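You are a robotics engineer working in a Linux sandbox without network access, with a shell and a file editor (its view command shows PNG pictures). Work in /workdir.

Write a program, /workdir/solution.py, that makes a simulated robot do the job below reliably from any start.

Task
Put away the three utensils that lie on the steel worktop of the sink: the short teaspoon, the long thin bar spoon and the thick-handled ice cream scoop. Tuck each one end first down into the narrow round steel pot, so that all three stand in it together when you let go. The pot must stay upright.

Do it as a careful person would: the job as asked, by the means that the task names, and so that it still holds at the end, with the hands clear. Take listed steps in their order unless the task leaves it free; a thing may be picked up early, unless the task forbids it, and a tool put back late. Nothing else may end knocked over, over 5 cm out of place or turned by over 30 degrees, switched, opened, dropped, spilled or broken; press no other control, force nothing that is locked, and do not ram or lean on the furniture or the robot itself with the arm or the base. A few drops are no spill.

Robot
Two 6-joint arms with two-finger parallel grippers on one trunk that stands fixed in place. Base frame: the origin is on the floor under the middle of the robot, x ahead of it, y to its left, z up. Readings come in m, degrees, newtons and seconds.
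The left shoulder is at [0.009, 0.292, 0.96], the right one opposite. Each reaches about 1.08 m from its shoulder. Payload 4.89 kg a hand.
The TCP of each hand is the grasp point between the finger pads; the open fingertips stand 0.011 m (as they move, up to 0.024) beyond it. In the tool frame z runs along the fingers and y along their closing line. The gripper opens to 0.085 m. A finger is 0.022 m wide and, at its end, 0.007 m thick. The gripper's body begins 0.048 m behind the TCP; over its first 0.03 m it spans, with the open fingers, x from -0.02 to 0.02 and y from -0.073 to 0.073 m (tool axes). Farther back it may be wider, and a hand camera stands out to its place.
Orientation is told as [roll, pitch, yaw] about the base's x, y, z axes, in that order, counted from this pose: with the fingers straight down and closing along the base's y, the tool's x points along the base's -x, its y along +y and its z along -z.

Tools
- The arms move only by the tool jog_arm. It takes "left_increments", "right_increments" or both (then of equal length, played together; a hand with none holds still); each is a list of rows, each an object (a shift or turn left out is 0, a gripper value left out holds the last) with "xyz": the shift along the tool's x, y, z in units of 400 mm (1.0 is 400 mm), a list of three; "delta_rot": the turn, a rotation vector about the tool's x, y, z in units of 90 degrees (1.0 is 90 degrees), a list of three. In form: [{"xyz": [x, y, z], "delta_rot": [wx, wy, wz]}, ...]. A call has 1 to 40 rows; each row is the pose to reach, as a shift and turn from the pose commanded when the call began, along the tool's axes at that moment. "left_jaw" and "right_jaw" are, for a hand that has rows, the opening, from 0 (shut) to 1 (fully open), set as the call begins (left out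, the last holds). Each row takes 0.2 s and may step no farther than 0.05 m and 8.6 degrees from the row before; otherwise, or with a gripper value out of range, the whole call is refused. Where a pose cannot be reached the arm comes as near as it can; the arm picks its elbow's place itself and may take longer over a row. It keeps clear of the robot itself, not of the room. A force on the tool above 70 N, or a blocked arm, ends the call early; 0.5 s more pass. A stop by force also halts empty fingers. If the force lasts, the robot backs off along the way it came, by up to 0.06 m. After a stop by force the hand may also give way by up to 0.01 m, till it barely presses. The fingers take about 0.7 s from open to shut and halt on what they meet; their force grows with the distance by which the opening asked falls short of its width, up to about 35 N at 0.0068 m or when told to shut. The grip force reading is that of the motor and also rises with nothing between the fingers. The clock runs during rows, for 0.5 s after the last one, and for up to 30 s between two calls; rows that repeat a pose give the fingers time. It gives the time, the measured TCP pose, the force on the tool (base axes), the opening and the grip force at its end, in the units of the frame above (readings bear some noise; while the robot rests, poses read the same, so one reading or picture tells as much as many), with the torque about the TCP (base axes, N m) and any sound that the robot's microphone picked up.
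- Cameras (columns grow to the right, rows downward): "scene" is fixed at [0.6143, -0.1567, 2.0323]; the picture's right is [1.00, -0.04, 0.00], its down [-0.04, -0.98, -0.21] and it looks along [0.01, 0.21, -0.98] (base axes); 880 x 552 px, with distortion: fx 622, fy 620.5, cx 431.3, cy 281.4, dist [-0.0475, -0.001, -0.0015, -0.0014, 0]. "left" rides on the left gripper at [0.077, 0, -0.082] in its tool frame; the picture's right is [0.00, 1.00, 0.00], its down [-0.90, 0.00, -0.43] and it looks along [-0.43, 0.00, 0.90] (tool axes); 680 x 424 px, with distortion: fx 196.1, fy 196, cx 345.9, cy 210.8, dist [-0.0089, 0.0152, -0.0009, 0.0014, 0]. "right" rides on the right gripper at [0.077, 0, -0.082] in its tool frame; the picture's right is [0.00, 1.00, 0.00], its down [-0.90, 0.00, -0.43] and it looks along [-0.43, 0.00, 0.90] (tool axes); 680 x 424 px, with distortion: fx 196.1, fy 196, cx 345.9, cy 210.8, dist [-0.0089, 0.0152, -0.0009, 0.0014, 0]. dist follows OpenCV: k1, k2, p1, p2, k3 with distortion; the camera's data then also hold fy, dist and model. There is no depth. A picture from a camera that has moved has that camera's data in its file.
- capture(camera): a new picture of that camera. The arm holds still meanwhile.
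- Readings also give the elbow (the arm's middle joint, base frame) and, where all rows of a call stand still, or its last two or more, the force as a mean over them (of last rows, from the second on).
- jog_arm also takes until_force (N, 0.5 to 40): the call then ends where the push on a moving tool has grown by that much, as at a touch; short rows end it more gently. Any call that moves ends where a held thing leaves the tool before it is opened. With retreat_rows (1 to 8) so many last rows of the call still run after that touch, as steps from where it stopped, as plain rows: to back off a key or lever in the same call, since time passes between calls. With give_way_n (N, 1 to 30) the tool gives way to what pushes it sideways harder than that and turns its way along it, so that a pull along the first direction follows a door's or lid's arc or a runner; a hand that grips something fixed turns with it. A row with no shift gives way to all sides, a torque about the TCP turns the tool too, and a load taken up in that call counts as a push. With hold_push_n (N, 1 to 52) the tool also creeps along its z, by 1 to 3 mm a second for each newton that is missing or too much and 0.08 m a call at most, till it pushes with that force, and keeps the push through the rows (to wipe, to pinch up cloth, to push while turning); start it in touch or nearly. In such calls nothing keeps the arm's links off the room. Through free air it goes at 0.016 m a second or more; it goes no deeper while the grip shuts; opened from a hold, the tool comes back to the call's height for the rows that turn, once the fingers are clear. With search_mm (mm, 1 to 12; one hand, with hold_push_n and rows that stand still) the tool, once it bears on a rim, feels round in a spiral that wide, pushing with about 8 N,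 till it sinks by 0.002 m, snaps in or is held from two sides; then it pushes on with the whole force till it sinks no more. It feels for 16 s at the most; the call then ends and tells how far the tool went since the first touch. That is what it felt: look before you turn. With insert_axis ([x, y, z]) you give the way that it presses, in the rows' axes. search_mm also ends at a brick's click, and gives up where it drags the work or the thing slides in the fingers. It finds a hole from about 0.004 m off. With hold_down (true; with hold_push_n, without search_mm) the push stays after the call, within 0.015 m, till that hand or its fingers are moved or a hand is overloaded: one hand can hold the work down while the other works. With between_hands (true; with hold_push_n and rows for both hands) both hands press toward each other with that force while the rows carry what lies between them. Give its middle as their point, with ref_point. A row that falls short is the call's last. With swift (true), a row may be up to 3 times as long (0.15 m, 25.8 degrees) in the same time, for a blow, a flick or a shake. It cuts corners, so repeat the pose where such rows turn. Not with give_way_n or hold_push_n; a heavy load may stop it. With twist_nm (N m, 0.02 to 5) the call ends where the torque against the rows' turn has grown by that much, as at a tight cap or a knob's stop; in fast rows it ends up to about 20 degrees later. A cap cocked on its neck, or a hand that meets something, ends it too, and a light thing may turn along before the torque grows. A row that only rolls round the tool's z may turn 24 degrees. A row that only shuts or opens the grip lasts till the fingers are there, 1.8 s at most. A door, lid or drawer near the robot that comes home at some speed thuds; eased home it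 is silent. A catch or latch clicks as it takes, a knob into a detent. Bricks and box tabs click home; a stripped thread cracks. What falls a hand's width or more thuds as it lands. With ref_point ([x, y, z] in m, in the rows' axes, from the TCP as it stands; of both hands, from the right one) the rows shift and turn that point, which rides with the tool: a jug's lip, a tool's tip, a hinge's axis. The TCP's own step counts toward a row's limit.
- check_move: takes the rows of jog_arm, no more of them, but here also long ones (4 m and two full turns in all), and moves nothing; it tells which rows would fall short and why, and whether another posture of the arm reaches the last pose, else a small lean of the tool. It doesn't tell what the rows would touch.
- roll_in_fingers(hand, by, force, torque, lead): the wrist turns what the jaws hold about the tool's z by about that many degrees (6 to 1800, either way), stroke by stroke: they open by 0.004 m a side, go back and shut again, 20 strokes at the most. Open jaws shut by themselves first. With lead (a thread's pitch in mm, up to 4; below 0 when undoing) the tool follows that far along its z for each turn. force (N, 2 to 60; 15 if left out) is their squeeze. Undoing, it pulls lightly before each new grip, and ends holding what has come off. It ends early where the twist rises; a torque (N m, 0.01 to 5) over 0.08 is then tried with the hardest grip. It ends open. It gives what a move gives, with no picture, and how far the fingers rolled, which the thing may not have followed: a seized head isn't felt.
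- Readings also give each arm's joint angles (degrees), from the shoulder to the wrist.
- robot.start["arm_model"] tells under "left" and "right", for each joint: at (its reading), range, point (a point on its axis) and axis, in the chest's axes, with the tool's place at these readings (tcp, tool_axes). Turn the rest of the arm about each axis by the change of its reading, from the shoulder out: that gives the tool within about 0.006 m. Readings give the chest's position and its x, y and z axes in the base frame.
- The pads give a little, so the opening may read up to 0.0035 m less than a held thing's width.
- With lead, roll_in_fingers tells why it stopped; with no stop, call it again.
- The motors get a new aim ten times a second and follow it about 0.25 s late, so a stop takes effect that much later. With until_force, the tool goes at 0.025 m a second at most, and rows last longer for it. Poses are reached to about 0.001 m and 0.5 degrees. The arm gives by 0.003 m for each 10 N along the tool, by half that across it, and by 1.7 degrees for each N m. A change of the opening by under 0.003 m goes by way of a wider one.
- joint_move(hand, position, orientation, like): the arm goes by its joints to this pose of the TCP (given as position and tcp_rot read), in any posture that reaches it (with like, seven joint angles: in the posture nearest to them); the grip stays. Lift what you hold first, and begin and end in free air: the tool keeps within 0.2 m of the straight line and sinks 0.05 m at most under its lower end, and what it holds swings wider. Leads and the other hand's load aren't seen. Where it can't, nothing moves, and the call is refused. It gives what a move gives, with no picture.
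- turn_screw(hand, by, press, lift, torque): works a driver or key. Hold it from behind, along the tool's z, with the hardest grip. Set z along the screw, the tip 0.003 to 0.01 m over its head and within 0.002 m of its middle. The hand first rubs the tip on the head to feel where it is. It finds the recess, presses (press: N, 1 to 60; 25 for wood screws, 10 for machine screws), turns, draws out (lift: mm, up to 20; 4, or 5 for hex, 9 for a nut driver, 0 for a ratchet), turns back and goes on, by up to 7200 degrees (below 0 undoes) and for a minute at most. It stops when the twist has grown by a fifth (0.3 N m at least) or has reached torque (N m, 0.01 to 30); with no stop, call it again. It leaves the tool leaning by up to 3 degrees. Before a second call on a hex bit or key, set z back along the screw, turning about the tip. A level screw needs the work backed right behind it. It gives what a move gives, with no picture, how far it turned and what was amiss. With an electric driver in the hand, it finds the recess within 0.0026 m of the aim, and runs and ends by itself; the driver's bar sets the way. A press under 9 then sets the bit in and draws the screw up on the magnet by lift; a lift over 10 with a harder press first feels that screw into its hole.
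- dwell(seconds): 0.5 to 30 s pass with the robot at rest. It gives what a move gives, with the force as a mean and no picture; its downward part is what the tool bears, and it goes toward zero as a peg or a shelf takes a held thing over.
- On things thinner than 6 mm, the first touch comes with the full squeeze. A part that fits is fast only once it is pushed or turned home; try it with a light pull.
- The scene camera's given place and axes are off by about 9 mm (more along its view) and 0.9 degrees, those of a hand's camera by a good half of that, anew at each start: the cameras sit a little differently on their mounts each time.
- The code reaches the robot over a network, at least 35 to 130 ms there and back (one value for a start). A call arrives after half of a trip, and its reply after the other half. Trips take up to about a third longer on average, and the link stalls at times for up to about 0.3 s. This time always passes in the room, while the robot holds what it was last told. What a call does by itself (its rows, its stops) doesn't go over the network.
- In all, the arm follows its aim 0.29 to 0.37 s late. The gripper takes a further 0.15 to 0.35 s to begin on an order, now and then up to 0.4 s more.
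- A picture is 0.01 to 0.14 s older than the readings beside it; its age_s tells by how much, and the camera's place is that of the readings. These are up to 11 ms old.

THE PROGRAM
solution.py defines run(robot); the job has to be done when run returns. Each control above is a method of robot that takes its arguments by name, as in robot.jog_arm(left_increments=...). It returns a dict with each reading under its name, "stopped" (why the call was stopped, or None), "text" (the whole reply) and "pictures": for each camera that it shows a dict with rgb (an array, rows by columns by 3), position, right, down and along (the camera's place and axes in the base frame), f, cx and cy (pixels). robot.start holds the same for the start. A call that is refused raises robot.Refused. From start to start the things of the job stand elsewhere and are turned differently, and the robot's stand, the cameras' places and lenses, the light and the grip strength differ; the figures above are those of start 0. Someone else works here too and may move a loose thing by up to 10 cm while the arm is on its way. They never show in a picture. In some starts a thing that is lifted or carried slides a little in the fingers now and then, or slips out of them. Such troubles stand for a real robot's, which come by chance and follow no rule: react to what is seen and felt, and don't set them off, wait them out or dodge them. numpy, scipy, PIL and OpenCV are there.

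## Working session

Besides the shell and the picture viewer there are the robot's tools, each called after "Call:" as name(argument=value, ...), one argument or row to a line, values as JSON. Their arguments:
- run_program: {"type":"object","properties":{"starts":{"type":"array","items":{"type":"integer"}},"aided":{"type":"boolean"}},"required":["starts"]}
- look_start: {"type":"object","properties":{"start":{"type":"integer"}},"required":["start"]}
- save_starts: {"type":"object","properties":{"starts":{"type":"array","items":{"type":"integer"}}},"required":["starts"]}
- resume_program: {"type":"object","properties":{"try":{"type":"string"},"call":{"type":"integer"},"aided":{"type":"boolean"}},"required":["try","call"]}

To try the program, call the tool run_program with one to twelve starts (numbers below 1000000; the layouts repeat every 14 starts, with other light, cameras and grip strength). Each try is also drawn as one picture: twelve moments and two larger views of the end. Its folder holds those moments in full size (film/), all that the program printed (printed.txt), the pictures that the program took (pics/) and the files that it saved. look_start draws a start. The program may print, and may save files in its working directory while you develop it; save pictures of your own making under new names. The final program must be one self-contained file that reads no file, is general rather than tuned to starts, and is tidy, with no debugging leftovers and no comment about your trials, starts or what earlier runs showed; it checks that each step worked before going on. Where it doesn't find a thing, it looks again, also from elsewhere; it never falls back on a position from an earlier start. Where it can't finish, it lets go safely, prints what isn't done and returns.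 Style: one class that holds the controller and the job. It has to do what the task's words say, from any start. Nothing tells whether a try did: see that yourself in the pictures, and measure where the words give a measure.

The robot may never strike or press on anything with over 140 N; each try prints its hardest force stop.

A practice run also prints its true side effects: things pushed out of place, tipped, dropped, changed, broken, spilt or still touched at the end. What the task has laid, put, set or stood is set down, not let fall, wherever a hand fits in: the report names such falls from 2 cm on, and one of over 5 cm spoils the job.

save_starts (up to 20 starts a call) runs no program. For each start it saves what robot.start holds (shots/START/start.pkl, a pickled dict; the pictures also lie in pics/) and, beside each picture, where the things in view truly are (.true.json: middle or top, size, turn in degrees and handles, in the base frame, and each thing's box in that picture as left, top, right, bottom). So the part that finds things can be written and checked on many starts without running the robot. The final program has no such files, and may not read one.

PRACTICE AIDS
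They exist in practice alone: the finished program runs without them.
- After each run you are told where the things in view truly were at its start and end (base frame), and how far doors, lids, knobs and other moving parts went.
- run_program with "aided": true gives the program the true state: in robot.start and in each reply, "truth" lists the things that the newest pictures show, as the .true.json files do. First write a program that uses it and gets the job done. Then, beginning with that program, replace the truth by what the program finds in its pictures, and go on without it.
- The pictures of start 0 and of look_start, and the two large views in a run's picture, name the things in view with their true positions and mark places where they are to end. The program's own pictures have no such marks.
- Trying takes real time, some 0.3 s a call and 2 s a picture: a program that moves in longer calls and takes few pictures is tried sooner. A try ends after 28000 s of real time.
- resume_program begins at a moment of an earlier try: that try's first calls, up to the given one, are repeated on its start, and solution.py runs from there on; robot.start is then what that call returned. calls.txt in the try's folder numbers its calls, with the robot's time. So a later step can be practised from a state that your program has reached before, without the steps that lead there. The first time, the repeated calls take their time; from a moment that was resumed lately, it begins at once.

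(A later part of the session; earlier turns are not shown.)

```bash
cd /workdir/dev; cat p2_vision.py
```

```text
# ---------------------------------------------------------------- vision
# Polished steel has no colour or brightness of its own, so things are found by the directions
# of the edges along their outlines.

def blurred(image, blur):
    return cv2.GaussianBlur(image, (0, 0), blur)


def edge_field(rgb, blur):
    """Per pixel the edge's doubled angle as a vector, long on a crisp edge of any contrast, and how it glitters."""
    light = blurred(np.log(rgb.astype(np.float32).mean(-1) + 20), blur)
    gx, gy = (cv2.Scharr(light, -1, dx, 1 - dx, scale=1 / 32) for dx in (1, 0))
    energy, spots = gx * gx + gy * gy, (light - blurred(light, 2.5 * blur)) ** 2
    scale = 0.5 * energy + 0.7 * blurred(energy, 2.5 * blur) + (0.014 / blur) ** 2
    glitter = spots / (0.5 * spots + 0.7 * blurred(spots, 5 * blur) + 0.014 ** 2) + energy / scale - 0.6
    return np.dstack([(gx * gx - gy * gy) / scale, 2 * gx * gy / scale, glitter])


def make_view(picture):
    axes = np.stack([picture[k] for k in ("right", "down", "along")], -1)
    rgb = np.asarray(picture["rgb"], np.uint8)
    edges = edge_field(rgb, 0.8)
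    return Record(pose=pose(picture["position"], Rotation.from_matrix(axes).as_matrix()), rgb=rgb,
                  focal=np.array([picture["f"], picture.get("fy", picture["f"])]),
                  centre=np.array([picture["cx"], picture["cy"]]), dist=picture.get("dist", np.zeros(5)),
                  clear=np.ones(rgb.shape[:2], np.float32), pot=None,
                  edges=edges, soft_edges=blurred(edges, 1.5))


def project(view, points):
    d = (points - place(view.pose)) @ view.pose[:3, :3]
    x, y = (np.clip(d[..., i] / np.maximum(d[..., 2], 1e-3), -2, 2) for i in (0, 1))
    k1, k2, p1, p2, k3 = view.dist
    r2 = x * x + y * y
    k = 1 + r2 * (k1 + r2 * (k2 + r2 * k3))
    return view.centre + view.focal * np.stack([x * k + 2 * p1 * x * y + p2 * (r2 + 2 * x * x),
                                                y * k + p1 * (r2 + 2 * y * y) + 2 * p2 * x * y], -1)


def sample(image, pixels):
    """Values at pixels (rows, columns, 2); 0 outside the picture."""
    return cv2.remap(image, pixels.astype(np.float32), None, cv2.INTER_LINEAR)


def contour(thing, T, eye):
    """The outline's strokes (poses, strokes, 2, 3) of a thing at the poses T, as seen from eye."""
    ends = thing.outline.reshape(-1, 5)
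    points = carry(T, ends[:, :3])
    if ends[:, 3:].any():
        sight = unit(points - eye)
        aside = unit(np.cross(T[:, None, :3, 0], sight))
        points = points + ends[:, 3:4] * np.cross(sight, aside) + ends[:, 4:5] * aside
    return points.reshape(len(T), -1, 2, 3)


def doubled(run):
    """What edge_field shows on an edge that runs this way."""
    x, y = np.moveaxis(unit(run), -1, 0)
    return np.stack([y * y - x * x, -2 * x * y], -1)


def behind_wall(points, eye, pot):
    """Which points in the pot its wall hides from eye."""
    rim = WORKTOP + POT_HEIGHT
    through = eye + (points - eye) * (rim - eye[2]) / np.minimum(points[..., 2:] - eye[2], -1e-3)
    return (points[..., 2] < rim) & (flat_distance(through, pot) > POT_BORE - 0.003)


def probe(view, thing, T, soft):
    """For each of the poses T and each stroke: how well it shows, whether it is in view, and its length in pixels."""
    points = contour(thing, T, place(view.pose))
    ends = project(view, points)
    middle, run = ends.mean(2), ends[:, :, 1] - ends[:, :, 0]
    clear = sample(view.clear, middle)
    if view.pot is not None:
        clear = clear * ~behind_wall(points[:, :, 0], place(view.pose), view.pot)
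    field = sample(view.soft_edges if soft else view.edges, middle)
    found = dot(field[..., :2], doubled(run))
    found = np.where(thing.twisted, 0.8 * (field[..., 2] - found), found)
    return np.maximum(found, -0.3), clear, np.linalg.norm(run, axis=-1)


def match(view, thing, T, soft=False):
    """How well each part's outline shows at each of the poses T, and how much of it is in view."""
    found, clear, _ = probe(view, thing, T, soft)
    share = np.eye(len(thing.weights))[thing.part]
    share /= share.sum(0)
    return (found * clear) @ share, clear @ share


def evidence(views, thing, T, soft=False):
    """How many pixels of the outline show, and how many are in view: (2, views, poses)."""
    counts = []
    for view in views:
        found, clear, length = probe(view, thing, T, soft)
        weight = clear * np.minimum(length * (1 + thing.twisted), 5)
        counts.append((dot(found, weight), weight.sum(1)))
    return np.swapaxes(counts, 0, 1)


def joint_merit(thing, found, seen):
    """A mean over the parts in view that is low where any one of them is missing, or little is in view."""
    weights = thing.weights * np.minimum(seen + 1e-6, 0.5) / 0.5
    mean = np.exp(dot(np.log(np.maximum(found / np.maximum(seen, 0.15), 0.03)), weights) / weights.sum(-1))
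    return mean * np.minimum(1, 0.15 + 1.2 * seen @ thing.weights)


def climb(merit, start, spread, rounds=5, draws=150):
    """Seeks the best parameters near start by drawing ever closer around the best so far."""
    rng = np.random.default_rng(0)
    best = mean = np.array(start, float)
    root = np.diag(np.array(spread, float))
    for _ in range(rounds):
        tries = np.vstack([best, mean, mean + rng.standard_normal((draws, len(best))) @ root])
        elite = tries[np.argsort(-merit(tries))[:draws // 10]]
        best, mean = elite[0], elite.mean(0)
        root = np.linalg.cholesky(np.atleast_2d(np.cov(elite.T)) + 0.15 * root.T @ root).T
    return best


def refine(merit, start, spread):
    """Fits parameters to pictures, first to blurred edges and then to sharp ones."""
    best = climb(lambda tries: merit(tries, True), start, spread, 4)
    return climb(lambda tries: merit(tries, False), best, np.array(spread) / 3, 5, 100)


def fit(view, thing, poses_of, start, spread, prior):
    """Fits a pose to one view; its score is how well all parts stand out from the clutter round them."""
    def merit(tries, soft):
        return match(view, thing, poses_of(tries), soft)[0] @ thing.weights - 0.004 * ((tries / prior) ** 2).sum(1)

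    best = refine(merit, start, spread)
    T = poses_of(best[None])
    (found,), (seen,) = match(view, thing, T)
    (clutter,), (around,) = match(view, thing.halo, T)
    found = found - seen * np.maximum(clutter, 0) / np.maximum(around, 0.3)
    return Record(values=best, pose=T[0], score=joint_merit(thing, found, seen))


def fit_in_space(views, thing, poses_of, tries, spread, oddness, count):
    """Fits a pose to several views from the best few distinct tries, so as to account for the most edges.

    oddness tells for parameters how many pixels of outline it takes to make them credible.
    """
    def merit(values, soft):
        shown, seen = evidence(views, thing, poses_of(values), soft).sum(1)
        return shown - (0.15 if soft else 0.25) * seen - oddness(values)

    merits, ends, fits = merit(tries, True), carry(poses_of(tries), thing.ends), []
    for _ in range(count):
        fits.append(refine(merit, tries[merits.argmax()], spread))
        merits[np.linalg.norm(ends - ends[merits.argmax()], axis=-1).max(1) < 0.012] = -np.inf
    best = fits[merit(np.array(fits), False).argmax()]
    T = poses_of(best[None])
    shown, seen = evidence(views, thing, T)[..., 0]
    clutter, around = evidence(views, thing.halo, T)[..., 0]
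    shown -= seen * np.maximum(clutter, 0) / (around + 1)
    return Record(values=best, pose=T[0], score=shown.sum() / (seen.sum() + 40), scores=shown / (seen + 40))


def top_view(view, centre, reach, height, step):
    """The pixels of a square of the level plane at this height, and the places that they show."""
    x, y = np.meshgrid(*(centre[i] + np.arange(-reach[i], reach[i], step) for i in (0, 1)))
    places = np.dstack([x, y, np.full_like(x, height)])
    return project(view, places), places


def fit_lying(view, thing, T):
    """Fits a thing at rest on the worktop near the pose T; it may seem a little nearer or farther than it is."""
    sight = carry(T, thing.outline[:, 0, :3]).mean(0) - place(view.pose)

    def poses_of(v):
        return pose(v[:, 3:] * sight) @ lying(*(v[:, :3] + [*place(T)[:2], azimuth(T[:3, 0])]).T)

    found = fit(view, thing, poses_of, np.zeros(4), [0.002, 0.002, 0.014, 0.01], [1, 1, 9, 0.008])
    found.pose = poses_of(found.values[None] * [1, 1, thing is not POT, 0])[0]
    return found


def search(view, thing, centre, reach, count=6):
    """The best fits of a thing at rest on the worktop within reach (x, y) of centre, best first.

    Its bowl (the pot's rim) is sought all over a top view; the handle is then tried all round each find.
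    """
    step, half = 0.002, 20
    bowl = Record(outline=thing.outline[thing.part == 0])
    middle = bowl.outline[..., :3].mean((0, 1))
    height = WORKTOP + middle[2]
    pixels, places = top_view(view, centre, np.add(reach, half * step + middle[0]), height, step / 2)
    clear = cv2.erode(sample(view.clear, pixels), np.ones((5, 5)))
    field = blurred(edge_field(sample(view.rgb, pixels), 1.1)[..., :2] * clear[..., None], 1.3)[::2, ::2]
    places = places[::2, ::2][half:-half, half:-half]
    answers = []
    for yaw in np.arange(0, 360, 360 if thing is POT or thing is SCOOP else 20) * DEG:
        ends = (bowl.outline[..., :3] - middle) @ turned(yaw * EZ)[:2, :3].T
        cell = np.rint(ends.mean(1) / step).astype(int) + half
        stencil = np.zeros((2 * half + 1, 2 * half + 1, 2), np.float32)
        np.add.at(stencil, (cell[:, 1], cell[:, 0]), doubled(ends[:, 1] - ends[:, 0]))
        answers.append(cv2.matchTemplate(field, stencil, cv2.TM_CCORR))
    straight = np.linalg.norm(blurred(field, 7), axis=-1)[half:-half, half:-half]
    answer = np.max(answers, 0) / len(bowl.outline) - 0.8 * straight
    peaks = np.argwhere(answer == maximum_filter(answer, 4))
    yaws = np.arange(0, 360, 360 if thing is POT else 1.5) * DEG
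    guesses = []
    for i, j in peaks[np.argsort(-answer[tuple(peaks.T)])[:15 * count]]:
        T = lying(*places[i, j, :2], yaws) @ pose(-middle[0] * EX)
        merit = joint_merit(thing, *match(view, thing, T, soft=True))
        for k in (merit.argmax(), (merit * (np.cos(yaws - yaws[merit.argmax()]) < 0.9)).argmax())[:len(yaws)]:
            if np.all(np.abs(place(T[k]) - centre)[:2] < reach):
                guesses.append((merit[k], T[k]))
    guesses.sort(key=lambda guess: -guess[0])
    return sorted((fit_lying(view, thing, T) for _, T in guesses[:count]), key=lambda found: -found.score)


def fit_standing(views, thing, T, pot):
    """The best fit of a utensil that was left at the pose T in the pot, which stands at the place pot."""
    def oddness(v):
        turns = v[:, 0] - azimuth(T[:3, 0]), v[:, 0] + v[:, 2] - azimuth(-T[:3, 2])
        return (8 * (1 - np.cos(turns)).sum(0) + 2 * v[:, 1] ** 2
                + ((v[:, 3:] / np.where(v[:, 3:] > 0, 0.006 + thing.sink / 4, 0.002)) ** 2).sum(1))

    propped = np.arange(0, thing.sink + 0.001, 0.014)  # a short one may rest on the others
    tries = grid(np.arange(0, 360, 5) * DEG, np.arange(-100, 101, 20) * DEG, np.arange(0, 360, 40) * DEG, [0], propped, propped[:2])
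    spread = [0.06, 0.2, 0.3, 0.003, 0.003, 0.003]
    return fit_in_space(views, thing, lambda v: leaning(thing, pot, v), tries, spread, oddness, 6)


def orange_votes(view, places):
    """For places on the worktop, how well a spray bottle there would account for the orange in view."""
    hue, saturation, value = np.moveaxis(cv2.cvtColor(view.rgb, cv2.COLOR_RGB2HSV), -1, 0)
    orange = cv2.morphologyEx(((hue < 22) & (saturation > 165) & (value > 110)).astype(np.uint8),
                              cv2.MORPH_OPEN, np.ones((2, 2)))
    away = cv2.distanceTransform(1 - orange, cv2.DIST_L2, 3)
    votes = 0
    for height in (0.06, 0.22):
        points = places + height * EZ
        pixels = project(view, points)
        depth = (points - place(view.pose)) @ view.pose[:3, 2]
        miss = sample(np.minimum(away, 500), pixels) * depth / view.focal[0]
        votes = votes + np.exp(-(miss / 0.04) ** 2) * (sample(np.ones_like(away), pixels) > 0.99) * (depth > 0.05)
    return votes


def cover(view, centres, radii):
    """Marks what these balls hide."""
    depths = (centres - place(view.pose)) @ view.pose[:3, 2]
    for pixel, depth, radius in zip(project(view, centres), depths, np.broadcast_to(radii, len(centres))):
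        if depth > 0.03:
            cv2.circle(view.clear, tuple(np.rint(pixel).astype(int).tolist()), int(radius * view.focal[0] / depth) + 2, 0, -1)


def cover_fingers(view, tool, gap):
    """Marks what a hand hides from its own camera."""
    tip, half = fingertips(gap), gap / 2
    pad = grid((-0.012, 0.012), (half - 0.001, half + 0.011), (tip + 0.001, tip - 0.04))
    linkage = np.vstack([pad[1::2], [(0.012, 0.075, -0.035), (0.02, 0.075, -0.075), (0.02, 0.012, -0.075)]])
    palm = grid((-0.04, 0.04), (-0.04, 0.04), (-0.08,)).tolist() + grid((-0.02, 0.02), (-0.02, 0.02), (-0.05,)).tolist()
    for corners in (pad, pad * [1, -1, 1], linkage, linkage * [1, -1, 1], np.array(palm)):
        cv2.fillConvexPoly(view.clear, cv2.convexHull(np.rint(project(view, carry(tool, corners))).astype(np.int32)), 0)


def camera_mount(view, tool):
    """The true pose of a hand's camera in the tool frame, from where it sees the open finger pads."""
    given = np.linalg.inv(tool) @ view.pose

    def poses_of(v):
        return view.pose @ np.linalg.inv(given @ pose(v[:, :3]) @ turned(v[:, 3:]))

    across = np.arange(-0.012, 0.013, 0.002)
    tries = grid(across, across, np.arange(-0.021, 0.022, 0.003), [0], [0], [0])
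    start = tries[match(view, PADS, poses_of(tries), soft=True)[0][:, 0].argmax()]
    found = fit(view, PADS, poses_of, start, [0.001] * 3 + [0.004] * 3, np.array([0.004, 0.004, 0.007] + [0.007] * 3))
    return np.linalg.inv(found.pose) @ view.pose if match(view, PADS, found.pose[None])[0].item() > 0.5 else given


def fit_held(views, thing, T, tool, gap):
    """Fits a utensil that was taken at the pose T between the fingers, and may since have slid or swung."""
    pinch = (fingertips(gap) - 0.008) * EZ
    usual = np.array([0.003, 0.001, 0.002, 0.03, 0.008, 0.15])

    def poses_of(v):
        slid = pose(v[:, :3]) @ turned(v[:, 3:4] * EY + v[:, 4:5] * EZ, pinch)
        return tool @ slid @ np.linalg.inv(tool) @ T @ thing.spine @ turned(v[:, 5:] * EX) @ np.linalg.inv(thing.spine)

    def oddness(v):
        return 3 * np.log1p((v / usual) ** 2).sum(1) + ((v / usual) ** 2) @ [0.8, 2, 0.4, 0.1, 2, 0.1]

    tries = grid(np.arange(-0.02, 0.021, 0.004), [0], np.arange(-0.009, 0.01, 0.003), np.arange(-30, 31, 1.0) * DEG, [0], [0])
    return fit_in_space(views, thing, poses_of, tries, [0.002, 0.001, 0.002, 0.012, 0.006, 0.15], oddness, 4)
```

```bash
cd /workdir/dev; cat p3_arm.py
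```

```text
# ---------------------------------------------------------------- arm and room
# Joints are in radians: swing, shoulder, elbow, wrist tilt, wrist swivel, wrist roll.

def read_arm(start, hand):
    model = start["arm_model"][hand]
    points = np.array(model["point"]) + start["chest position"]
    across, along = np.array(model["axis"][1]), np.array(model["axis"][6])
    limits = np.delete(model["range"], 2, 0) + [5.0, -5.0]
    limits[2, 0], limits[4] = 15, (25, 155)  # well away from a stretched elbow and a flat wrist
    return Record(side=1 if hand == "left" else -1, base=points[0], limits=limits * DEG,
                  offsets=(points[[1, 3, 5]] - points[0]) @ across,
                  upper=np.linalg.norm(np.cross(points[3] - points[1], across)),
                  fore=np.linalg.norm(np.cross(points[4] - points[3], across)),
                  wrist=np.linalg.norm(np.cross(points[6] - points[5], along)),
                  tool=abs((np.add(model["tcp"], start["chest position"]) - points[5]) @ along))


def joints_for(arm, T):
    """The joints, elbow up, that give these tool poses, and how far they are within their limits."""
    x, z = T[..., :3, 0], T[..., :3, 2]
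    hub = place(T) - arm.tool * z - arm.base
    swing = azimuth(hub) - np.arcsin(np.clip(arm.offsets[2] / np.hypot(hub[..., 0], hub[..., 1]), -1, 1))
    out = heading(swing)
    across = np.cross(EZ, out)
    link = unit(np.cross(z, across))
    wrist = hub - arm.wrist * link
    ahead, up = dot(wrist, out), wrist[..., 2]
    elbow = np.arccos(np.clip((ahead ** 2 + up ** 2 - arm.upper ** 2 - arm.fore ** 2)
                              / (2 * arm.upper * arm.fore), -1, 1))
    shoulder = np.arctan2(ahead, up) - np.arctan2(arm.fore * np.sin(elbow), arm.upper + arm.fore * np.cos(elbow))
    q = np.stack([-arm.side * swing, shoulder, elbow, shoulder + elbow + np.arctan2(link[..., 2], dot(link, out)),
                  np.arccos(np.clip(-arm.side * dot(z, across), -1, 1)),
                  arm.side * np.arctan2(dot(np.cross(link, x), z), -dot(link, x))], -1)
    return q, np.minimum(q - arm.limits[:, 0], arm.limits[:, 1] - q).min(-1)


def posture(arm, q):
    """The tool poses at these joints, with the centres and radii of balls that cover the arm."""
    swing, shoulder, elbow, tilt, swivel, roll = (q[..., i, None] for i in range(6))
    out = heading(-arm.side * swing[..., 0])
    across = np.cross(EZ, out)
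    bend = arm.base + arm.upper * (np.sin(shoulder) * out + np.cos(shoulder) * EZ)
    wrist = bend + arm.fore * (np.sin(shoulder + elbow) * out + np.cos(shoulder + elbow) * EZ)
    link = np.cos(tilt - shoulder - elbow) * out + np.sin(tilt - shoulder - elbow) * EZ
    z = np.sin(swivel) * np.cross(across, link) - arm.side * np.cos(swivel) * across
    x = arm.side * np.sin(roll) * np.cross(z, link) - np.cos(roll) * link
    knuckle = wrist + arm.offsets[2] * across
    hub = knuckle + arm.wrist * link
    balls = [(arm.base + t * (bend - arm.base) + arm.offsets[0] * across, 0.07) for t in (0.5, 0.75, 1)]
    balls += [(bend + t * (wrist - bend) + arm.offsets[1] * across, 0.055) for t in np.linspace(0, 1, 7)]
    balls += [(point, 0.05) for point in ((wrist + knuckle) / 2, knuckle - 0.025 * link, (knuckle + hub) / 2,
                                          hub - 0.025 * z, hub + 0.03 * z)]
    return (pose(hub + arm.tool * z, axes_from(x, z)), np.stack([ball[0] for ball in balls], -2),
            np.array([ball[1] for ball in balls]))


def fingertips(gap):
    """How far the fingertips stand beyond the TCP; they swing on links as they close."""
    return np.sqrt(0.057 ** 2 - (gap / 2 - 0.0055) ** 2) - 0.0328


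def hand_balls(gap):
    """Balls (x, y, z, radius) in the tool frame that cover the finger pads, and the rest of the hand."""
    tip, half = fingertips(gap), gap / 2
    pads = [(x, side * (half + 0.005), tip - back, 0.006)
            for x in (-0.006, 0.006) for side in (-1, 1) for back in (0.006, 0.017, 0.028)]
    body = [(0, side * y, z, radius) for side in (-1, 1)
            for y, z, radius in ((half + 0.008, tip - 0.048, 0.018), (0.033 + 0.4 * half, -0.045, 0.02),
                                 (0.052, -0.07, 0.022))]
    body += [(0, 0, -0.08, 0.036), (0, 0, -0.12, 0.043), (0, 0, -0.165, 0.043),
             (0.082, 0, -0.092, 0.032), (0.055, 0, -0.12, 0.026)]
    return np.array(pads), np.array(body)


def arm_balls(arm, T, gap):
    """The centres and radii of balls that cover an arm with its hand at the tool pose T."""
    _, centres, radii = posture(arm, joints_for(arm, T)[0])
    balls = np.vstack(hand_balls(gap))
    return np.vstack([centres, carry(T, balls[:, :3])]), np.r_[radii, balls[:, 3]]


def distances(points, room):
    """From each point to the nearest obstacle other than the worktop."""
    def past(side, above):
        return np.where((side > 0) & (above > 0), np.hypot(side, above), np.maximum(side, above))

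    nearest = BACK_WALL - points[..., 0]
    for centre, radius, top in room.posts:
        nearest = np.minimum(nearest, past(flat_distance(points, centre) - radius, points[..., 2] - top))
    if room.pot is not None:
        wall = np.abs(flat_distance(points, room.pot) - (POT_RADIUS + POT_BORE) / 2) - (POT_RADIUS - POT_BORE) / 2
        nearest = np.minimum(nearest, past(wall, points[..., 2] - WORKTOP - POT_HEIGHT))
    flat = points.reshape(-1, 3).astype(np.float32)
    for centres, radii in room.balls:
        middle = centres.mean(0)
        near = np.linalg.norm(flat - middle, axis=1) < (np.linalg.norm(centres - middle, axis=1) + radii).max() + 0.12
        gaps = np.full(len(flat), np.inf)
        gaps[near] = (cdist(flat[near], centres) - radii).min(1)
        nearest = np.minimum(nearest, gaps.reshape(nearest.shape))
    return nearest


def clearance(points, radii, room, worktop=True):
    """The least free space around balls (..., n, 3)."""
    free = distances(points, room)
    return ((np.minimum(free, points[..., 2] - WORKTOP) if worktop else free) - radii).min(-1)


def free_space(arm, T, gap, room, load=None, low=False):
    """The room to spare for an arm, its hand and its load at these tool poses, and its joints' slack.

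    The load is given as balls in the tool frame. With low, the fingers may come down to the worktop.
    """
    q, slack = joints_for(arm, T)
    _, centres, radii = posture(arm, q)
    pads, body = hand_balls(gap)
    free = [clearance(centres, radii + 0.012, room), clearance(carry(T, body[:, :3]), body[:, 3] + 0.002, room),
            clearance(carry(T, pads[:, :3]), pads[:, 3], room, not low)]
    if load:
        free.append(clearance(carry(T, load[0]), load[1], room))
    return np.min(free, 0), slack


def lack(value, wanted, scale):
    """A cost for falling short of what is wanted."""
    return (np.maximum(wanted - value, 0) / scale) ** 2


def joint_travel(arm, T0, T1):
    return np.abs(joints_for(arm, T0)[0] - joints_for(arm, T1)[0]) @ [1, 1, 0.7, 0.5, 0.5, 0.35]


def lowest_corner(T, gap):
    """The height of the fingertips' lowest corner."""
    up = T[..., 2, :]
    return (up[..., 3] + fingertips(gap) * up[..., 2]
            - 0.009 * np.abs(up[..., 0]) - (gap / 2 + 0.005) * np.abs(up[..., 1]))


def hold_on(grip, tilt, roll, flipped):
    """A way to hold a lying utensil: the tool's pose in its frame, the fingers just off the worktop.

    The fingers point toward the handle's end by tilt; the camera is on that side unless flipped.
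    """
    x, height, width = grip
    axes = (turned(roll * DEG * EX) @ turned(tilt * DEG * EY))[:3, :3] @ FINGERS_DOWN
    tool = pose((x, 0, height), axes * [-1, -1, 1] if flipped else axes)
    lowest = min(lowest_corner(tool, width), lowest_corner(tool, width + PLAY))
    return Record(tool=tool @ pose((0.0006 - lowest) / axes[2, 2] * EZ), width=width, kind=(x, tilt, flipped),
                  cost=(tilt / 35) ** 2 + abs(roll) / 8)


def holds_for_pot(thing):
    return [hold_on(*way) for way in itertools.product(thing.grips, thing.tilts, thing.rolls, (False, True))]


def holds_for_shifting(thing):
    tilts = (0, -15, 15, -28, 28, -40, 40)
    return [hold_on(grip, tilt, roll, flipped) for grip, tilt, roll, flipped
            in itertools.product(thing.grips + thing.other_grips, tilts, thing.rolls, (False, True))
            if abs(tilt) < 3500 * grip[1] - 3]  # a leaning fingertip passes over what lies low


def grasp_cost(arm, T, width, room):
    """The cost of coming down to these tool poses at the worktop and leaving them; infinite if it can't be done."""
    way = np.stack([T, T @ pose(-0.03 * EZ), T @ pose(-0.07 * EZ), pose(0.04 * EZ) @ T])
    free, slack = (v.min(0) for v in free_space(arm, way, width + PLAY, room, low=True))
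    return np.where((free > 0) & (slack > 0), lack(free, 0.015, 0.008) + lack(slack, 15 * DEG, 12 * DEG), np.inf)


def way_into_pot(thing, pot, v):
    """Poses (7, n) of a utensil that keeps its lean on the way from the pot's floor up over its mouth.

    v holds (x, y) from the pot's axis of the foot, of the stem at the rim and of the foot where it
    enters, then the heading that the utensil faces and the share of its sink that is used.
    """
    heights = (POT_FLOOR + thing.radii[0] + thing.sink * np.clip(v[:, 7], 0, 1), POT_HEIGHT, POT_HEIGHT + thing.radii[0])
    foot, stem, entry = (pot + np.insert(v[:, 2 * i:2 * i + 2], 2, z, 1) for i, z in enumerate(heights))
    feet = [foot + share * (entry - foot) for share in np.linspace(0, 1, 5)] + [entry + z * EZ for z in (0.015, 0.04)]
    return standing(thing, np.stack(feet), stem - foot, heading(v[:, 6]))


def plan_insertion(arm, thing, grasp, width, room, guess=None):
    """The best way into the pot for a utensil that has the tool at the pose grasp in its frame.

    It has room to spare, and ends much as the utensil will lean by itself. The long ones lean
    to one side, which leaves the other to the hand that brings the short one.
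    """
    wall = Record(posts=[], pot=room.pot, balls=[])
    rest = Record(posts=room.posts, pot=None, balls=room.balls)
    padded = Record(posts=room.posts, pot=room.pot, balls=[(centres, radii + 0.004) for centres, radii in room.balls])
    wall_gaps = np.array([0.003, 0.004, 0.005, 0.007, 0.012, 0.012, 0.012])[:, None]

    def judge_utensil(way):
        balls = carry(way, thing.balls)
        lean, drop = (way[0] @ thing.spine)[:, :2, 0], balls[0, :, 0, 2] - WORKTOP - POT_FLOOR - thing.radii[0]
        inside = POT_BORE - thing.radii[0] - flat_distance(balls[:, :, 0], room.pot)
        to_wall = np.minimum(clearance(balls, thing.radii, wall, False), inside)
        to_rest = clearance(balls, thing.radii, rest, False)
        landing = balls[0, :, :1] - np.outer((0.5, 1), EZ) * drop[:, None, None]
        to_rest[0] = np.minimum(to_rest[0], clearance(landing, thing.radii[0], rest, False))
        cost = (lack(to_wall, wall_gaps, 0.003).max(0) + lack(to_rest, wall_gaps + 0.002, 0.003).max(0) + (drop / 0.025) ** 2
                + 5 * (0.55 - np.linalg.norm(lean, axis=1)) + (not thing.sink) * lack(unit(lean) @ room.lean[:2], 0.9, 0.8))
        return cost + 100 * ((to_wall.min(0) < 0) | (to_rest.min(0) < -0.004))

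    def judge_arm(way):
        tools = way[[0, 1, 2, 4, 6]] @ grasp
        leaving = tools[0] @ pose(np.outer((0, -0.03, -0.06), EZ))[:, None]
        stages = (tools, width), (tools[:1], (width + thing.release) / 2), (leaving, thing.release)
        free, slack = np.hstack([free_space(arm, T, gap, padded) for T, gap in stages]).min(1)
        cost = lack(free, 0.007, 0.003) + lack(slack, 15 * DEG, 8 * DEG) + lack(tools[0, :, 0, 2], 0.2, 0.4)
        return cost + 100 * ((free < 0.001) | (slack < 0))

    def judge(v):
        way = way_into_pot(thing, room.pot, v)
        return judge_utensil(way) + judge_arm(way)

    starts = [guess]
    if guess is None:
        rng, count = np.random.default_rng(0), 2500
        foot, stem, entry = (heading(rng.uniform(0, 7, count))[:, :2] * rng.uniform(0.1, 1, (count, 1)) ** 0.3
                             * (POT_BORE - thing.radii[0] - 0.003) for _ in range(3))
        tries = np.column_stack([foot, stem, (foot + stem + entry) / 3, rng.uniform(0, 7, count), np.full(count, 0.85)])
        tries = tries[np.argsort(judge_utensil(way_into_pot(thing, room.pot, tries)))[:250]]
        tries = (tries[:, None] + np.outer(np.arange(0, 360, 20) * DEG, np.eye(8)[6])).reshape(-1, 8)
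        tries = tries[joints_for(arm, way_into_pot(thing, room.pot, tries)[0] @ grasp)[1] > 0][:1200]
        starts = tries[np.argsort(judge(tries))[:4]] if len(tries) else []
    ends = [climb(lambda v: -judge(v), start, [0.004] * 6 + [0.2, 0.08], 7, 100) for start in starts]
    cost, values = min(((judge(end[None])[0], end) for end in ends), key=lambda end: end[0], default=(np.inf, None))
    return Record(cost=cost if cost < 100 else np.inf, values=values)


def viewpoints(arm, target):
    """Tool poses from which the hand's camera has target in the free middle of its view."""
    yaw, lean, swerve, distance = grid(np.arange(0, 360, 40) * DEG, np.array([0, 20, 35, 48, 60]) * DEG,
                                       np.arange(-120, 121, 24) * DEG, (0.18, 0.22, 0.27, 0.33, 0.4)).T
    z = np.sin(lean)[:, None] * heading(azimuth(target - arm.base) + swerve) - np.cos(lean)[:, None] * EZ
    axes = axes_from(np.cross(heading(yaw + swerve), z), z)
    return pose(target, axes) @ pose(-np.outer(distance, unit(EZ - 0.15 * EX)) - HAND_CAMERA)


def stride(T, step):
    """The running length of a series of poses, in steps of this many metres or the like in degrees."""
    shift = np.linalg.norm(np.diff(place(T), axis=0), axis=-1) / step
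    turn = Rotation.from_matrix(np.swapaxes(T[:-1, :3, :3], 1, 2) @ T[1:, :3, :3]).magnitude() / DEG
    return np.r_[0, np.cumsum(np.maximum(shift, turn / min(7, 200 * step + 1)) + 1e-6)]


def rows_along(way, step):
    """Poses on a way (a function of shares from 0 to 1), a step apart and closer near its two ends."""
    shares = np.linspace(0, 1, 40)
    lengths = stride(way(shares), step)
    count = int(np.ceil(lengths[-1] + min(lengths[-1], 2.0)))
    pace = np.minimum(1, np.minimum(np.arange(1, count + 1), np.arange(count, 0, -1)) / 3)
    return way(np.interp(np.cumsum(pace) / pace.sum() * lengths[-1], lengths, shares))


def straight(T0, T1):
    turn = Rotation.from_matrix(T0[:3, :3].T @ T1[:3, :3]).as_rotvec()
    return lambda shares: pose(place(T0) + np.outer(shares, place(T1) - place(T0)),
                               T0[:3, :3] @ turned(np.outer(shares, turn))[:, :3, :3])


def swung(arm, T0, T1, point):
    """The way on which the tool turns as the joints have it while a point of its frame goes straight."""
    ends = np.stack([T0, T1])
    (q0, q1), (p0, p1) = joints_for(arm, ends)[0], carry(ends, point[None])[:, 0]
    return lambda shares: pose(p0 + np.outer(shares, p1 - p0),
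                               posture(arm, q0 + np.outer(shares, q1 - q0))[0][:, :3, :3]) @ pose(-point)


def parked(arm):
    return pose((0.38, 0.45 * arm.side, 1.25), FINGERS_DOWN)


def plan_route(arm, start, goal, gap, room, load, known):
    """The legs of a short way between two tool poses that keeps well clear of everything, or None.

    It may pass through the known poses, besides some above and behind its two ends.
    """
    point = load[0].mean(0) if load else np.zeros(3)
    stops = [start, goal, parked(arm), *known]
    for T in (start, goal):
        inward = unit((arm.base - place(T)) * [1, 1, 0])
        stops += [pose(up * EZ + back * inward) @ T for up, back in ((0.05, 0), (0.13, 0.03), (0.25, 0.1), (0.06, 0.15))]
        stops.append(T @ pose(-0.08 * EZ))
    at_stops = free_space(arm, np.stack(stops), gap, room, load)[0]
    needed = np.r_[np.minimum(at_stops[:2] - 0.003, 0.008), np.full(len(stops) - 2, 0.008)]
    costs = np.zeros((len(stops), len(stops)))
    for i, j in itertools.combinations(range(len(stops)), 2):
        way = swung(arm, stops[i], stops[j], point)
        T = way(np.linspace(0, 1, 3 + int(stride(way(np.linspace(0, 1, 6)), 0.015)[-1])))
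        free, slack = free_space(arm, T, gap, room, load)
        smooth = np.abs(np.diff(joints_for(arm, T)[0], axis=0)).max() < 25 * DEG
        if smooth and slack.min() > -4 * DEG and free.min() > min(needed[i], needed[j]):
            risk = lack(free, 0.05, 0.015) + (lack(carry(T, point[None])[:, 0, 0], 0.72, 0.04) if load else 0)
            costs[i, j] = 4 + stride(T, 0.015)[-1] * (1 + risk.mean())
    before = shortest_path(costs, directed=False, indices=0, return_predecessors=True)[1]
    legs, last = [], 1
    while before[last] >= 0:
        legs.insert(0, swung(arm, stops[before[last]], stops[last], point))
        last = before[last]
    return legs or None
```

```bash
cd /workdir/dev; sed -n 1,330p p4_job.py
```

```text
# ---------------------------------------------------------------- the job

SURE, LIKELY, FAINT = 0.6, 0.45, 0.36  # scores of a fit
CLOSE, NEAR, ROUGH = 0.007, 0.015, 0.035  # how far off a place may be; the scene camera gives a rough one
SWAY = 0.12  # how far a load may have swung unseen in the fingers, in radians
STEPS = 24  # the most steps spent on one utensil in one pass


class Job:
    """Controls the robot and does the job.

    A step that does not work raises RuntimeError, or LookupError where a thing is nowhere to be seen.
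    Each thing is known as an item whose state is missing, lying, held or standing; its pose is
    given in the base frame, but in the tool frame while held and from the pot's foot while standing.
    """

    def __init__(self, robot):
        self.robot, self.now = robot, robot.start
        self.arms = {hand: read_arm(robot.start, hand) for hand in HANDS}
        self.mounts = {hand: camera_mount(make_view(robot.start["pictures"][hand]), self.tool(hand)) for hand in HANDS}
        self.items = [Record(shape=thing, state="missing", pose=None, error=np.inf, shown=False,
                             failed_places=[], tried_holds=[]) for thing in (POT, *UTENSILS)]
        self.pot, *self.utensils = self.items
        self.load = None
        self.trail = {hand: [] for hand in HANDS}  # tool poses that the hands have come through
        self.pot_views, self.pot_checked = [], False  # since the pot was last touched
        self.snags = []  # places in the pot where the load's foot has caught
        self.supported = []  # places where things have been seen on the worktop
        self.spots = grid(np.arange(0.6, 1.25, 0.01), np.arange(-0.6, 0.8, 0.01), [WORKTOP])[None]
        self.orange = np.zeros(self.spots.shape[:2])
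        self.rng = np.random.default_rng(0)

    # ------------------------------------------------------------ what is known

    def tool(self, hand):
        turn = Rotation.from_euler("xyz", self.now[f"{hand}_tcp_rot"], degrees=True).as_matrix()
        return pose(self.now[f"{hand}_position"], turn @ FINGERS_DOWN)

    def gap(self, hand):
        return float(np.clip(self.now[f"{hand}_finger_gap"], 0, FULL_GAP))

    def body(self, hand):
        return arm_balls(self.arms[hand], self.tool(hand), self.gap(hand))

    def free_hands(self):
        return [OTHER[self.load.hand]] if self.load else HANDS

    def where(self, item):
        if item.state == "held":
            return self.tool(item.hand) @ item.pose
        return self.pot.pose @ item.pose if item.state == "standing" else item.pose

    def foot(self, item):
        return carry(self.where(item), item.shape.ends)[0]

    def contents(self):
        return [item for item in self.utensils if item.state == "standing"]

    def load_balls(self, hand, sway):
        if hand in self.free_hands():
            return None
        centres = carry(self.load.pose, self.load.shape.balls)
        return centres, self.load.shape.radii + sway * np.linalg.norm(centres, axis=1)

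    def room(self, hand=None, without=None):
        """What a hand has to keep clear of, or either hand with the other one out of the way.

        What is only roughly known is taken larger.
        """
        leans = [item.pose[:3, 0] * [1, 1, 0] for item in self.contents()]
        room = Record(posts=[TAP_ZONE], pot=None, balls=[self.body(OTHER[hand])] if hand else [],
                      lean=unit(sum(leans, 0.01 * EX)))
        if self.orange.max() > 1:
            room.posts.append((self.spots[0, self.orange.argmax()], BOTTLE_RADIUS, WORKTOP + BOTTLE_HEIGHT))
        for item in self.items:
            if item.pose is None or item is without or (item is self.load and hand == item.hand):
                continue
            error = max(item.error, self.pot.error) if item.state == "standing" else item.error
            doubt = np.clip(error - CLOSE, 0, ROUGH)
            if item is not self.pot:
                room.balls.append((carry(self.where(item), item.shape.balls), item.shape.radii + doubt))
                continue
            room.pot = place(item.pose)
            if doubt:
                room.posts.append((room.pot, POT_RADIUS + doubt, WORKTOP + POT_HEIGHT))
        return room

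    def pot_touched(self):
        self.pot_views, self.pot_checked, self.pot.error = [], False, max(self.pot.error, 2 * CLOSE)
        for item in self.contents():
            item.shown = False

    # ------------------------------------------------------------ moving

    def send(self, hand, poses, gap=None, touch=None):
        """Runs a hand through the poses. With touch, it stops at that force and tells if it did."""
        poses = np.concatenate([poses, poses[-1:]])
        while len(poses):
            count = min(40, np.searchsorted(stride(poses, 1.0), 22))
            steps, goal, poses = np.linalg.inv(self.tool(hand)) @ poses[:count], poses[count - 1], poses[count:]
            turns = Rotation.from_matrix(steps[:, :3, :3]).as_rotvec() / (90 * DEG)
            order = {f"{hand}_increments": [{"xyz": shift.tolist(), "delta_rot": turn.tolist()}
                                            for shift, turn in zip(place(steps) / 0.4, turns)]}
            if gap is not None:
                order[f"{hand}_jaw"] = min(1.0, gap / FULL_GAP)
            if touch:
                order["until_force"] = touch
            self.now = self.robot.jog_arm(**order)
            stopped = self.now["stopped"] or ""
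            if self.load and (self.gap(self.load.hand) < 0.4 * self.load.width or "left the tool" in stopped):
                self.lose_load()
            if touch and "as much as was asked" in stopped:
                return True
            if stopped or np.linalg.norm(place(self.tool(hand)) - place(goal)) > 0.012:
                raise RuntimeError(f"the {hand} hand did not get there: {stopped or 'it fell short'}")
        return False

    def shift(self, hand, goal, step=0.015, **options):
        return self.send(hand, rows_along(straight(self.tool(hand), goal), step), **options)

    def set_fingers(self, hand, gap):
        self.now = self.robot.jog_arm(**{f"{hand}_increments": [{}], f"{hand}_jaw": min(1.0, gap / FULL_GAP)})

    def route(self, hand, goal, gap=None, sway=SWAY):
        """A free way to a tool pose; if there is no plain one, by where the hand has been and by random places."""
        task = self.arms[hand], self.tool(hand), goal, gap or self.gap(hand), self.room(hand), self.load_balls(hand, sway)
        detours = [pose(self.rng.uniform([-0.2, -0.2, 0], 0.2)) @ T for T in 6 * task[1:3]]
        return plan_route(*task, []) or plan_route(*task, self.trail[hand][-6:] + detours)

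    def follow(self, hand, legs, gap=None):
        if not legs:
            raise RuntimeError(f"no free way for the {hand} hand")
        self.trail[hand] += [leg(np.zeros(1))[0] for leg in legs]
        step = 0.038 if hand in self.free_hands() else 0.028
        self.send(hand, np.concatenate([rows_along(leg, step) for leg in legs]), gap)

    def travel(self, hand, goal, gap=None, sway=SWAY):
        self.follow(hand, self.route(hand, goal, gap, sway), gap)

    def is_parked(self, hand):
        return np.linalg.norm(place(self.tool(hand)) - place(parked(self.arms[hand]))) < 0.02

    def park(self, hand):
        if hand in self.free_hands() and not self.is_parked(hand):
            self.travel(hand, parked(self.arms[hand]))

    # ------------------------------------------------------------ seeing

    def view(self, camera, picture=None):
        view = make_view(picture or self.robot.capture(camera=camera)["pictures"][camera])
        view.error = ROUGH if camera == "scene" else 0
        for hand in HANDS:
            if hand == camera:
                view.pose = self.tool(hand) @ self.mounts[hand]
                cover_fingers(view, self.tool(hand), self.gap(hand))
            else:
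                cover(view, *self.body(hand))
        self.orange += orange_votes(view, self.spots)
        return view

    def apart(self, view, item):
        """The view with the other things covered, so that they are not taken for this one."""
        view = Record(**{**vars(view), "clear": view.clear.copy()})
        for other in self.items:
            if other is item or other.state == "missing" or not (other.shown or other.error < NEAR):
                continue
            if other is self.pot and item.state in ("held", "standing"):
                cover(view, place(other.pose) + POT_RADIUS * heading(np.linspace(0, 7, 99)) + POT_HEIGHT * EZ, 0.001)
            elif not (item is self.pot and other.state == "lying"):
                cover(view, carry(self.where(other), other.shape.balls), other.shape.radii)
        return view

    def aligned(self, view):
        """A view of the pot, shifted so that it shows the pot just where that is known to be."""
        pot = place(self.pot.pose)
        return Record(**{**vars(view), "pose": pose(pot - view.pot_shown) @ view.pose, "pot": pot})

    def note(self, view, item, fits, anywhere):
        """Takes the best fit of a thing on the worktop, if it is closer than what is known or shows it elsewhere.

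        A new place counts as rough until a second view agrees.
        """
        best, item.shown = 0, False
        for found in fits:
            sight = place(view.pose) - place(found.pose)
            error = view.error or 0.012 * (sight @ sight) / sight[2]
            ends = carry(found.pose, item.shape.ends)
            agrees = item.state == "lying" and (flat_distance(ends, carry(item.pose, item.shape.ends)).max()
                                                < 1.5 * (error + item.error))
            score = found.score - 0.06 * sum(flat_distance(ends, failed).max() < NEAR for failed in item.failed_places)
            needed = FAINT if agrees and item.error < NEAR else LIKELY if agrees or anywhere else np.inf
            if score > needed and score + 0.15 * agrees > best:
                best, item.shown = score + 0.15 * agrees, True
                taken = found.pose, found.score, agrees, error if agrees else max(error, 1.5 * NEAR)
        if not item.shown:
            return
        T, item.score, agrees, error = taken
        if item is self.pot:
            view.pot_shown = place(T)
            if not agrees:
                self.pot_touched()
        if not agrees or error < 1.3 * item.error:
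            item.state, item.pose, item.error = "lying", T, error

    def track(self, view, item, spot=None):
        """Looks for a thing on the worktop where it was last seen and, if need be, round about there or spot."""
        clear, fits, anywhere = self.apart(view, item), [], spot is not None
        if (item.state == "lying" and match(clear, item.shape, item.pose[None])[1][0] @ item.shape.weights > 0.45
                and np.linalg.norm(place(item.pose) - place(view.pose)) < 0.6):
            fits.append(fit_lying(clear, item.shape, item.pose))
        if (fits or anywhere) and (item.error > NEAR or anywhere and not (fits and fits[0].score > SURE)):
            fits += search(clear, item.shape, spot if anywhere else place(item.pose), (0.14, 0.14))
        self.note(view, item, fits, anywhere)

    def observe(self, hand, sought=None, spot=None):
        """Takes a picture with a hand's camera and brings up to date all that it shows."""
        view = self.view(hand)
        for item in self.items:
            if item.state == "lying" and item is not sought:
                self.track(view, item)
        if sought:
            self.track(view, sought, spot)
        if sought is self.pot and self.pot.shown and not self.pot_checked:
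            self.pot_views.append(view)
        return view

    def track_standing(self, item):
        views = [self.apart(self.aligned(view), item) for view in self.pot_views]
        found = fit_standing(views, item.shape, self.where(item), place(self.pot.pose))
        item.shown = found.score > item.shape.shows_at
        if item.shown:
            item.pose, item.error = np.linalg.inv(self.pot.pose) @ found.pose, 0

    def track_load(self):
        """Sees from the side where the pot is, and from both hands how the load sits in the fingers."""
        item, tool = self.load, self.tool(self.load.hand)
        side, item.shown = self.observe(OTHER[item.hand]), False
        if self.pot.shown:
            views = [self.apart(view, item) for view in (self.aligned(side), self.view(item.hand))]
            found = fit_held(views, item.shape, tool @ item.taken, tool, item.width)
            item.shown = found.score > FAINT
            if item.shown:
                item.pose = np.linalg.inv(tool) @ found.pose

    def go_to_see(self, target, earlier, tools=None):
        """Brings a free hand to where it has a good view of target, away from earlier camera places.

        Given the tool poses of the load's way into the pot, it watches that from the side and leaves it free.
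        Returns the hand, or None if neither can go.
        """
        choices = []
        for hand in self.free_hands():
            arm, room = self.arms[hand], self.room(hand if self.load else None)
            T = viewpoints(arm, target)
            eyes = place(T @ pose(HAND_CAMERA))
            sight, distance = unit(target - eyes), np.linalg.norm(target - eyes, axis=1)
            in_the_way = distances(target + np.linspace(0.25, 0.9, 8)[:, None, None] * (eyes - target), room).min(0)
            cost = (8 * distance + lack(in_the_way, 0.025, 0.02) + 0.4 * joint_travel(arm, self.tool(hand), T)
                    + (not self.is_parked(OTHER[hand])) + 0.3 * self.rng.random(len(T)))
            if tools is None:
                cost += lack(-sight[:, 2], 0.9, 0.15)
                room.balls += [fall_zone(item.shape, room.pot) for item in self.contents() if item.error > NEAR]
            else:
                swing = unit(np.cross(tools[0, :3, 1], EZ))
                cost += ((sight[:, 2] + 0.7) / 0.12) ** 2 + ((np.abs(sight @ swing) - 0.25) / 0.2) ** 2 + 6 * distance
                room.balls += [arm_balls(self.arms[OTHER[hand]], tool, self.load.shape.release) for tool in tools[[0, -1]]]
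                room.balls.append(fall_zone(self.load.shape, room.pot))
            for before in earlier:
                cost += lack(np.linalg.norm(eyes - before, axis=1), 0.15, 0.07)
            free, slack = free_space(arm, T, FULL_GAP, room)
            cost += lack(free, 0.055, 0.02) + np.where((free < 0.02) | (slack < 3 * DEG), np.inf, 0)
            choices += [(cost[i], hand, T[i], eyes[i]) for i in np.argsort(cost)[:5] if cost[i] < np.inf]
        for _, hand, T, eye in sorted(choices, key=lambda choice: choice[0]):
            self.park(OTHER[hand])
            if legs := self.route(hand, T, FULL_GAP):
                earlier.append(eye)
                self.follow(hand, legs, FULL_GAP)
                return hand
        return None

    def look_at(self, item, spot, earlier):
        if hand := self.go_to_see(spot + (POT_HEIGHT if item is self.pot else 0.01) * EZ, earlier):
            self.observe(hand, item, spot)

    def candidates(self, view, item):
        """Where on the whole worktop the view suggests that a thing is, the likeliest first."""
        return search(self.apart(view, item), item.shape, WORK_CENTRE, WORK_REACH, 10)

    def places_to_search(self, item):
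        if item.pose is not None:
            yield place(item.pose) * [1, 1, 0] + WORKTOP * EZ
        for hand in HANDS:
            self.park(hand)
        tried = []
        for found in self.candidates(self.view("scene"), item):
            if len(tried) < 3 and all(flat_distance(place(found.pose), spot) > 0.05 for spot in tried):
                tried.append(place(found.pose))
                yield tried[-1]
        yield from WORK_CENTRE + grid((-0.1, 0.12), (0, -0.24, 0.24), [0])

    def find(self, item, error, reach=None):
        """Looks until a thing's place is known to within error; reach limits the number of places tried."""
        earlier, places = [], itertools.islice(self.places_to_search(item), reach)
        for _ in range(14):
            if item.state == "lying" and item.error <= error:
                return
            spot = place(item.pose) if earlier and item.shown else next(places, None)
            if spot is None:
                break
            self.look_at(item, spot, earlier)
        raise LookupError(f"the {item.shape.name} was not found")

    def take_stock(self):
        """Notes what the first pictures show."""
        pictures = self.robot.start["pictures"]
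        for hand in HANDS:
            self.view(hand, pictures[hand])
        view = self.view("scene", pictures["scene"])
        for item in self.items:
            self.note(view, item, self.candidates(view, item), True)
        self.supported = [place(item.pose) for item in self.items if item.shown]

    def check_pot(self):
        """Looks until the pot's place is known closely and what should stand in it has been seen there.

        What does not show there is sought on the worktop; if it is not there either, the others hide it.
        """
        if self.load:
            self.stand_back()
        self.find(self.pot, CLOSE)
```

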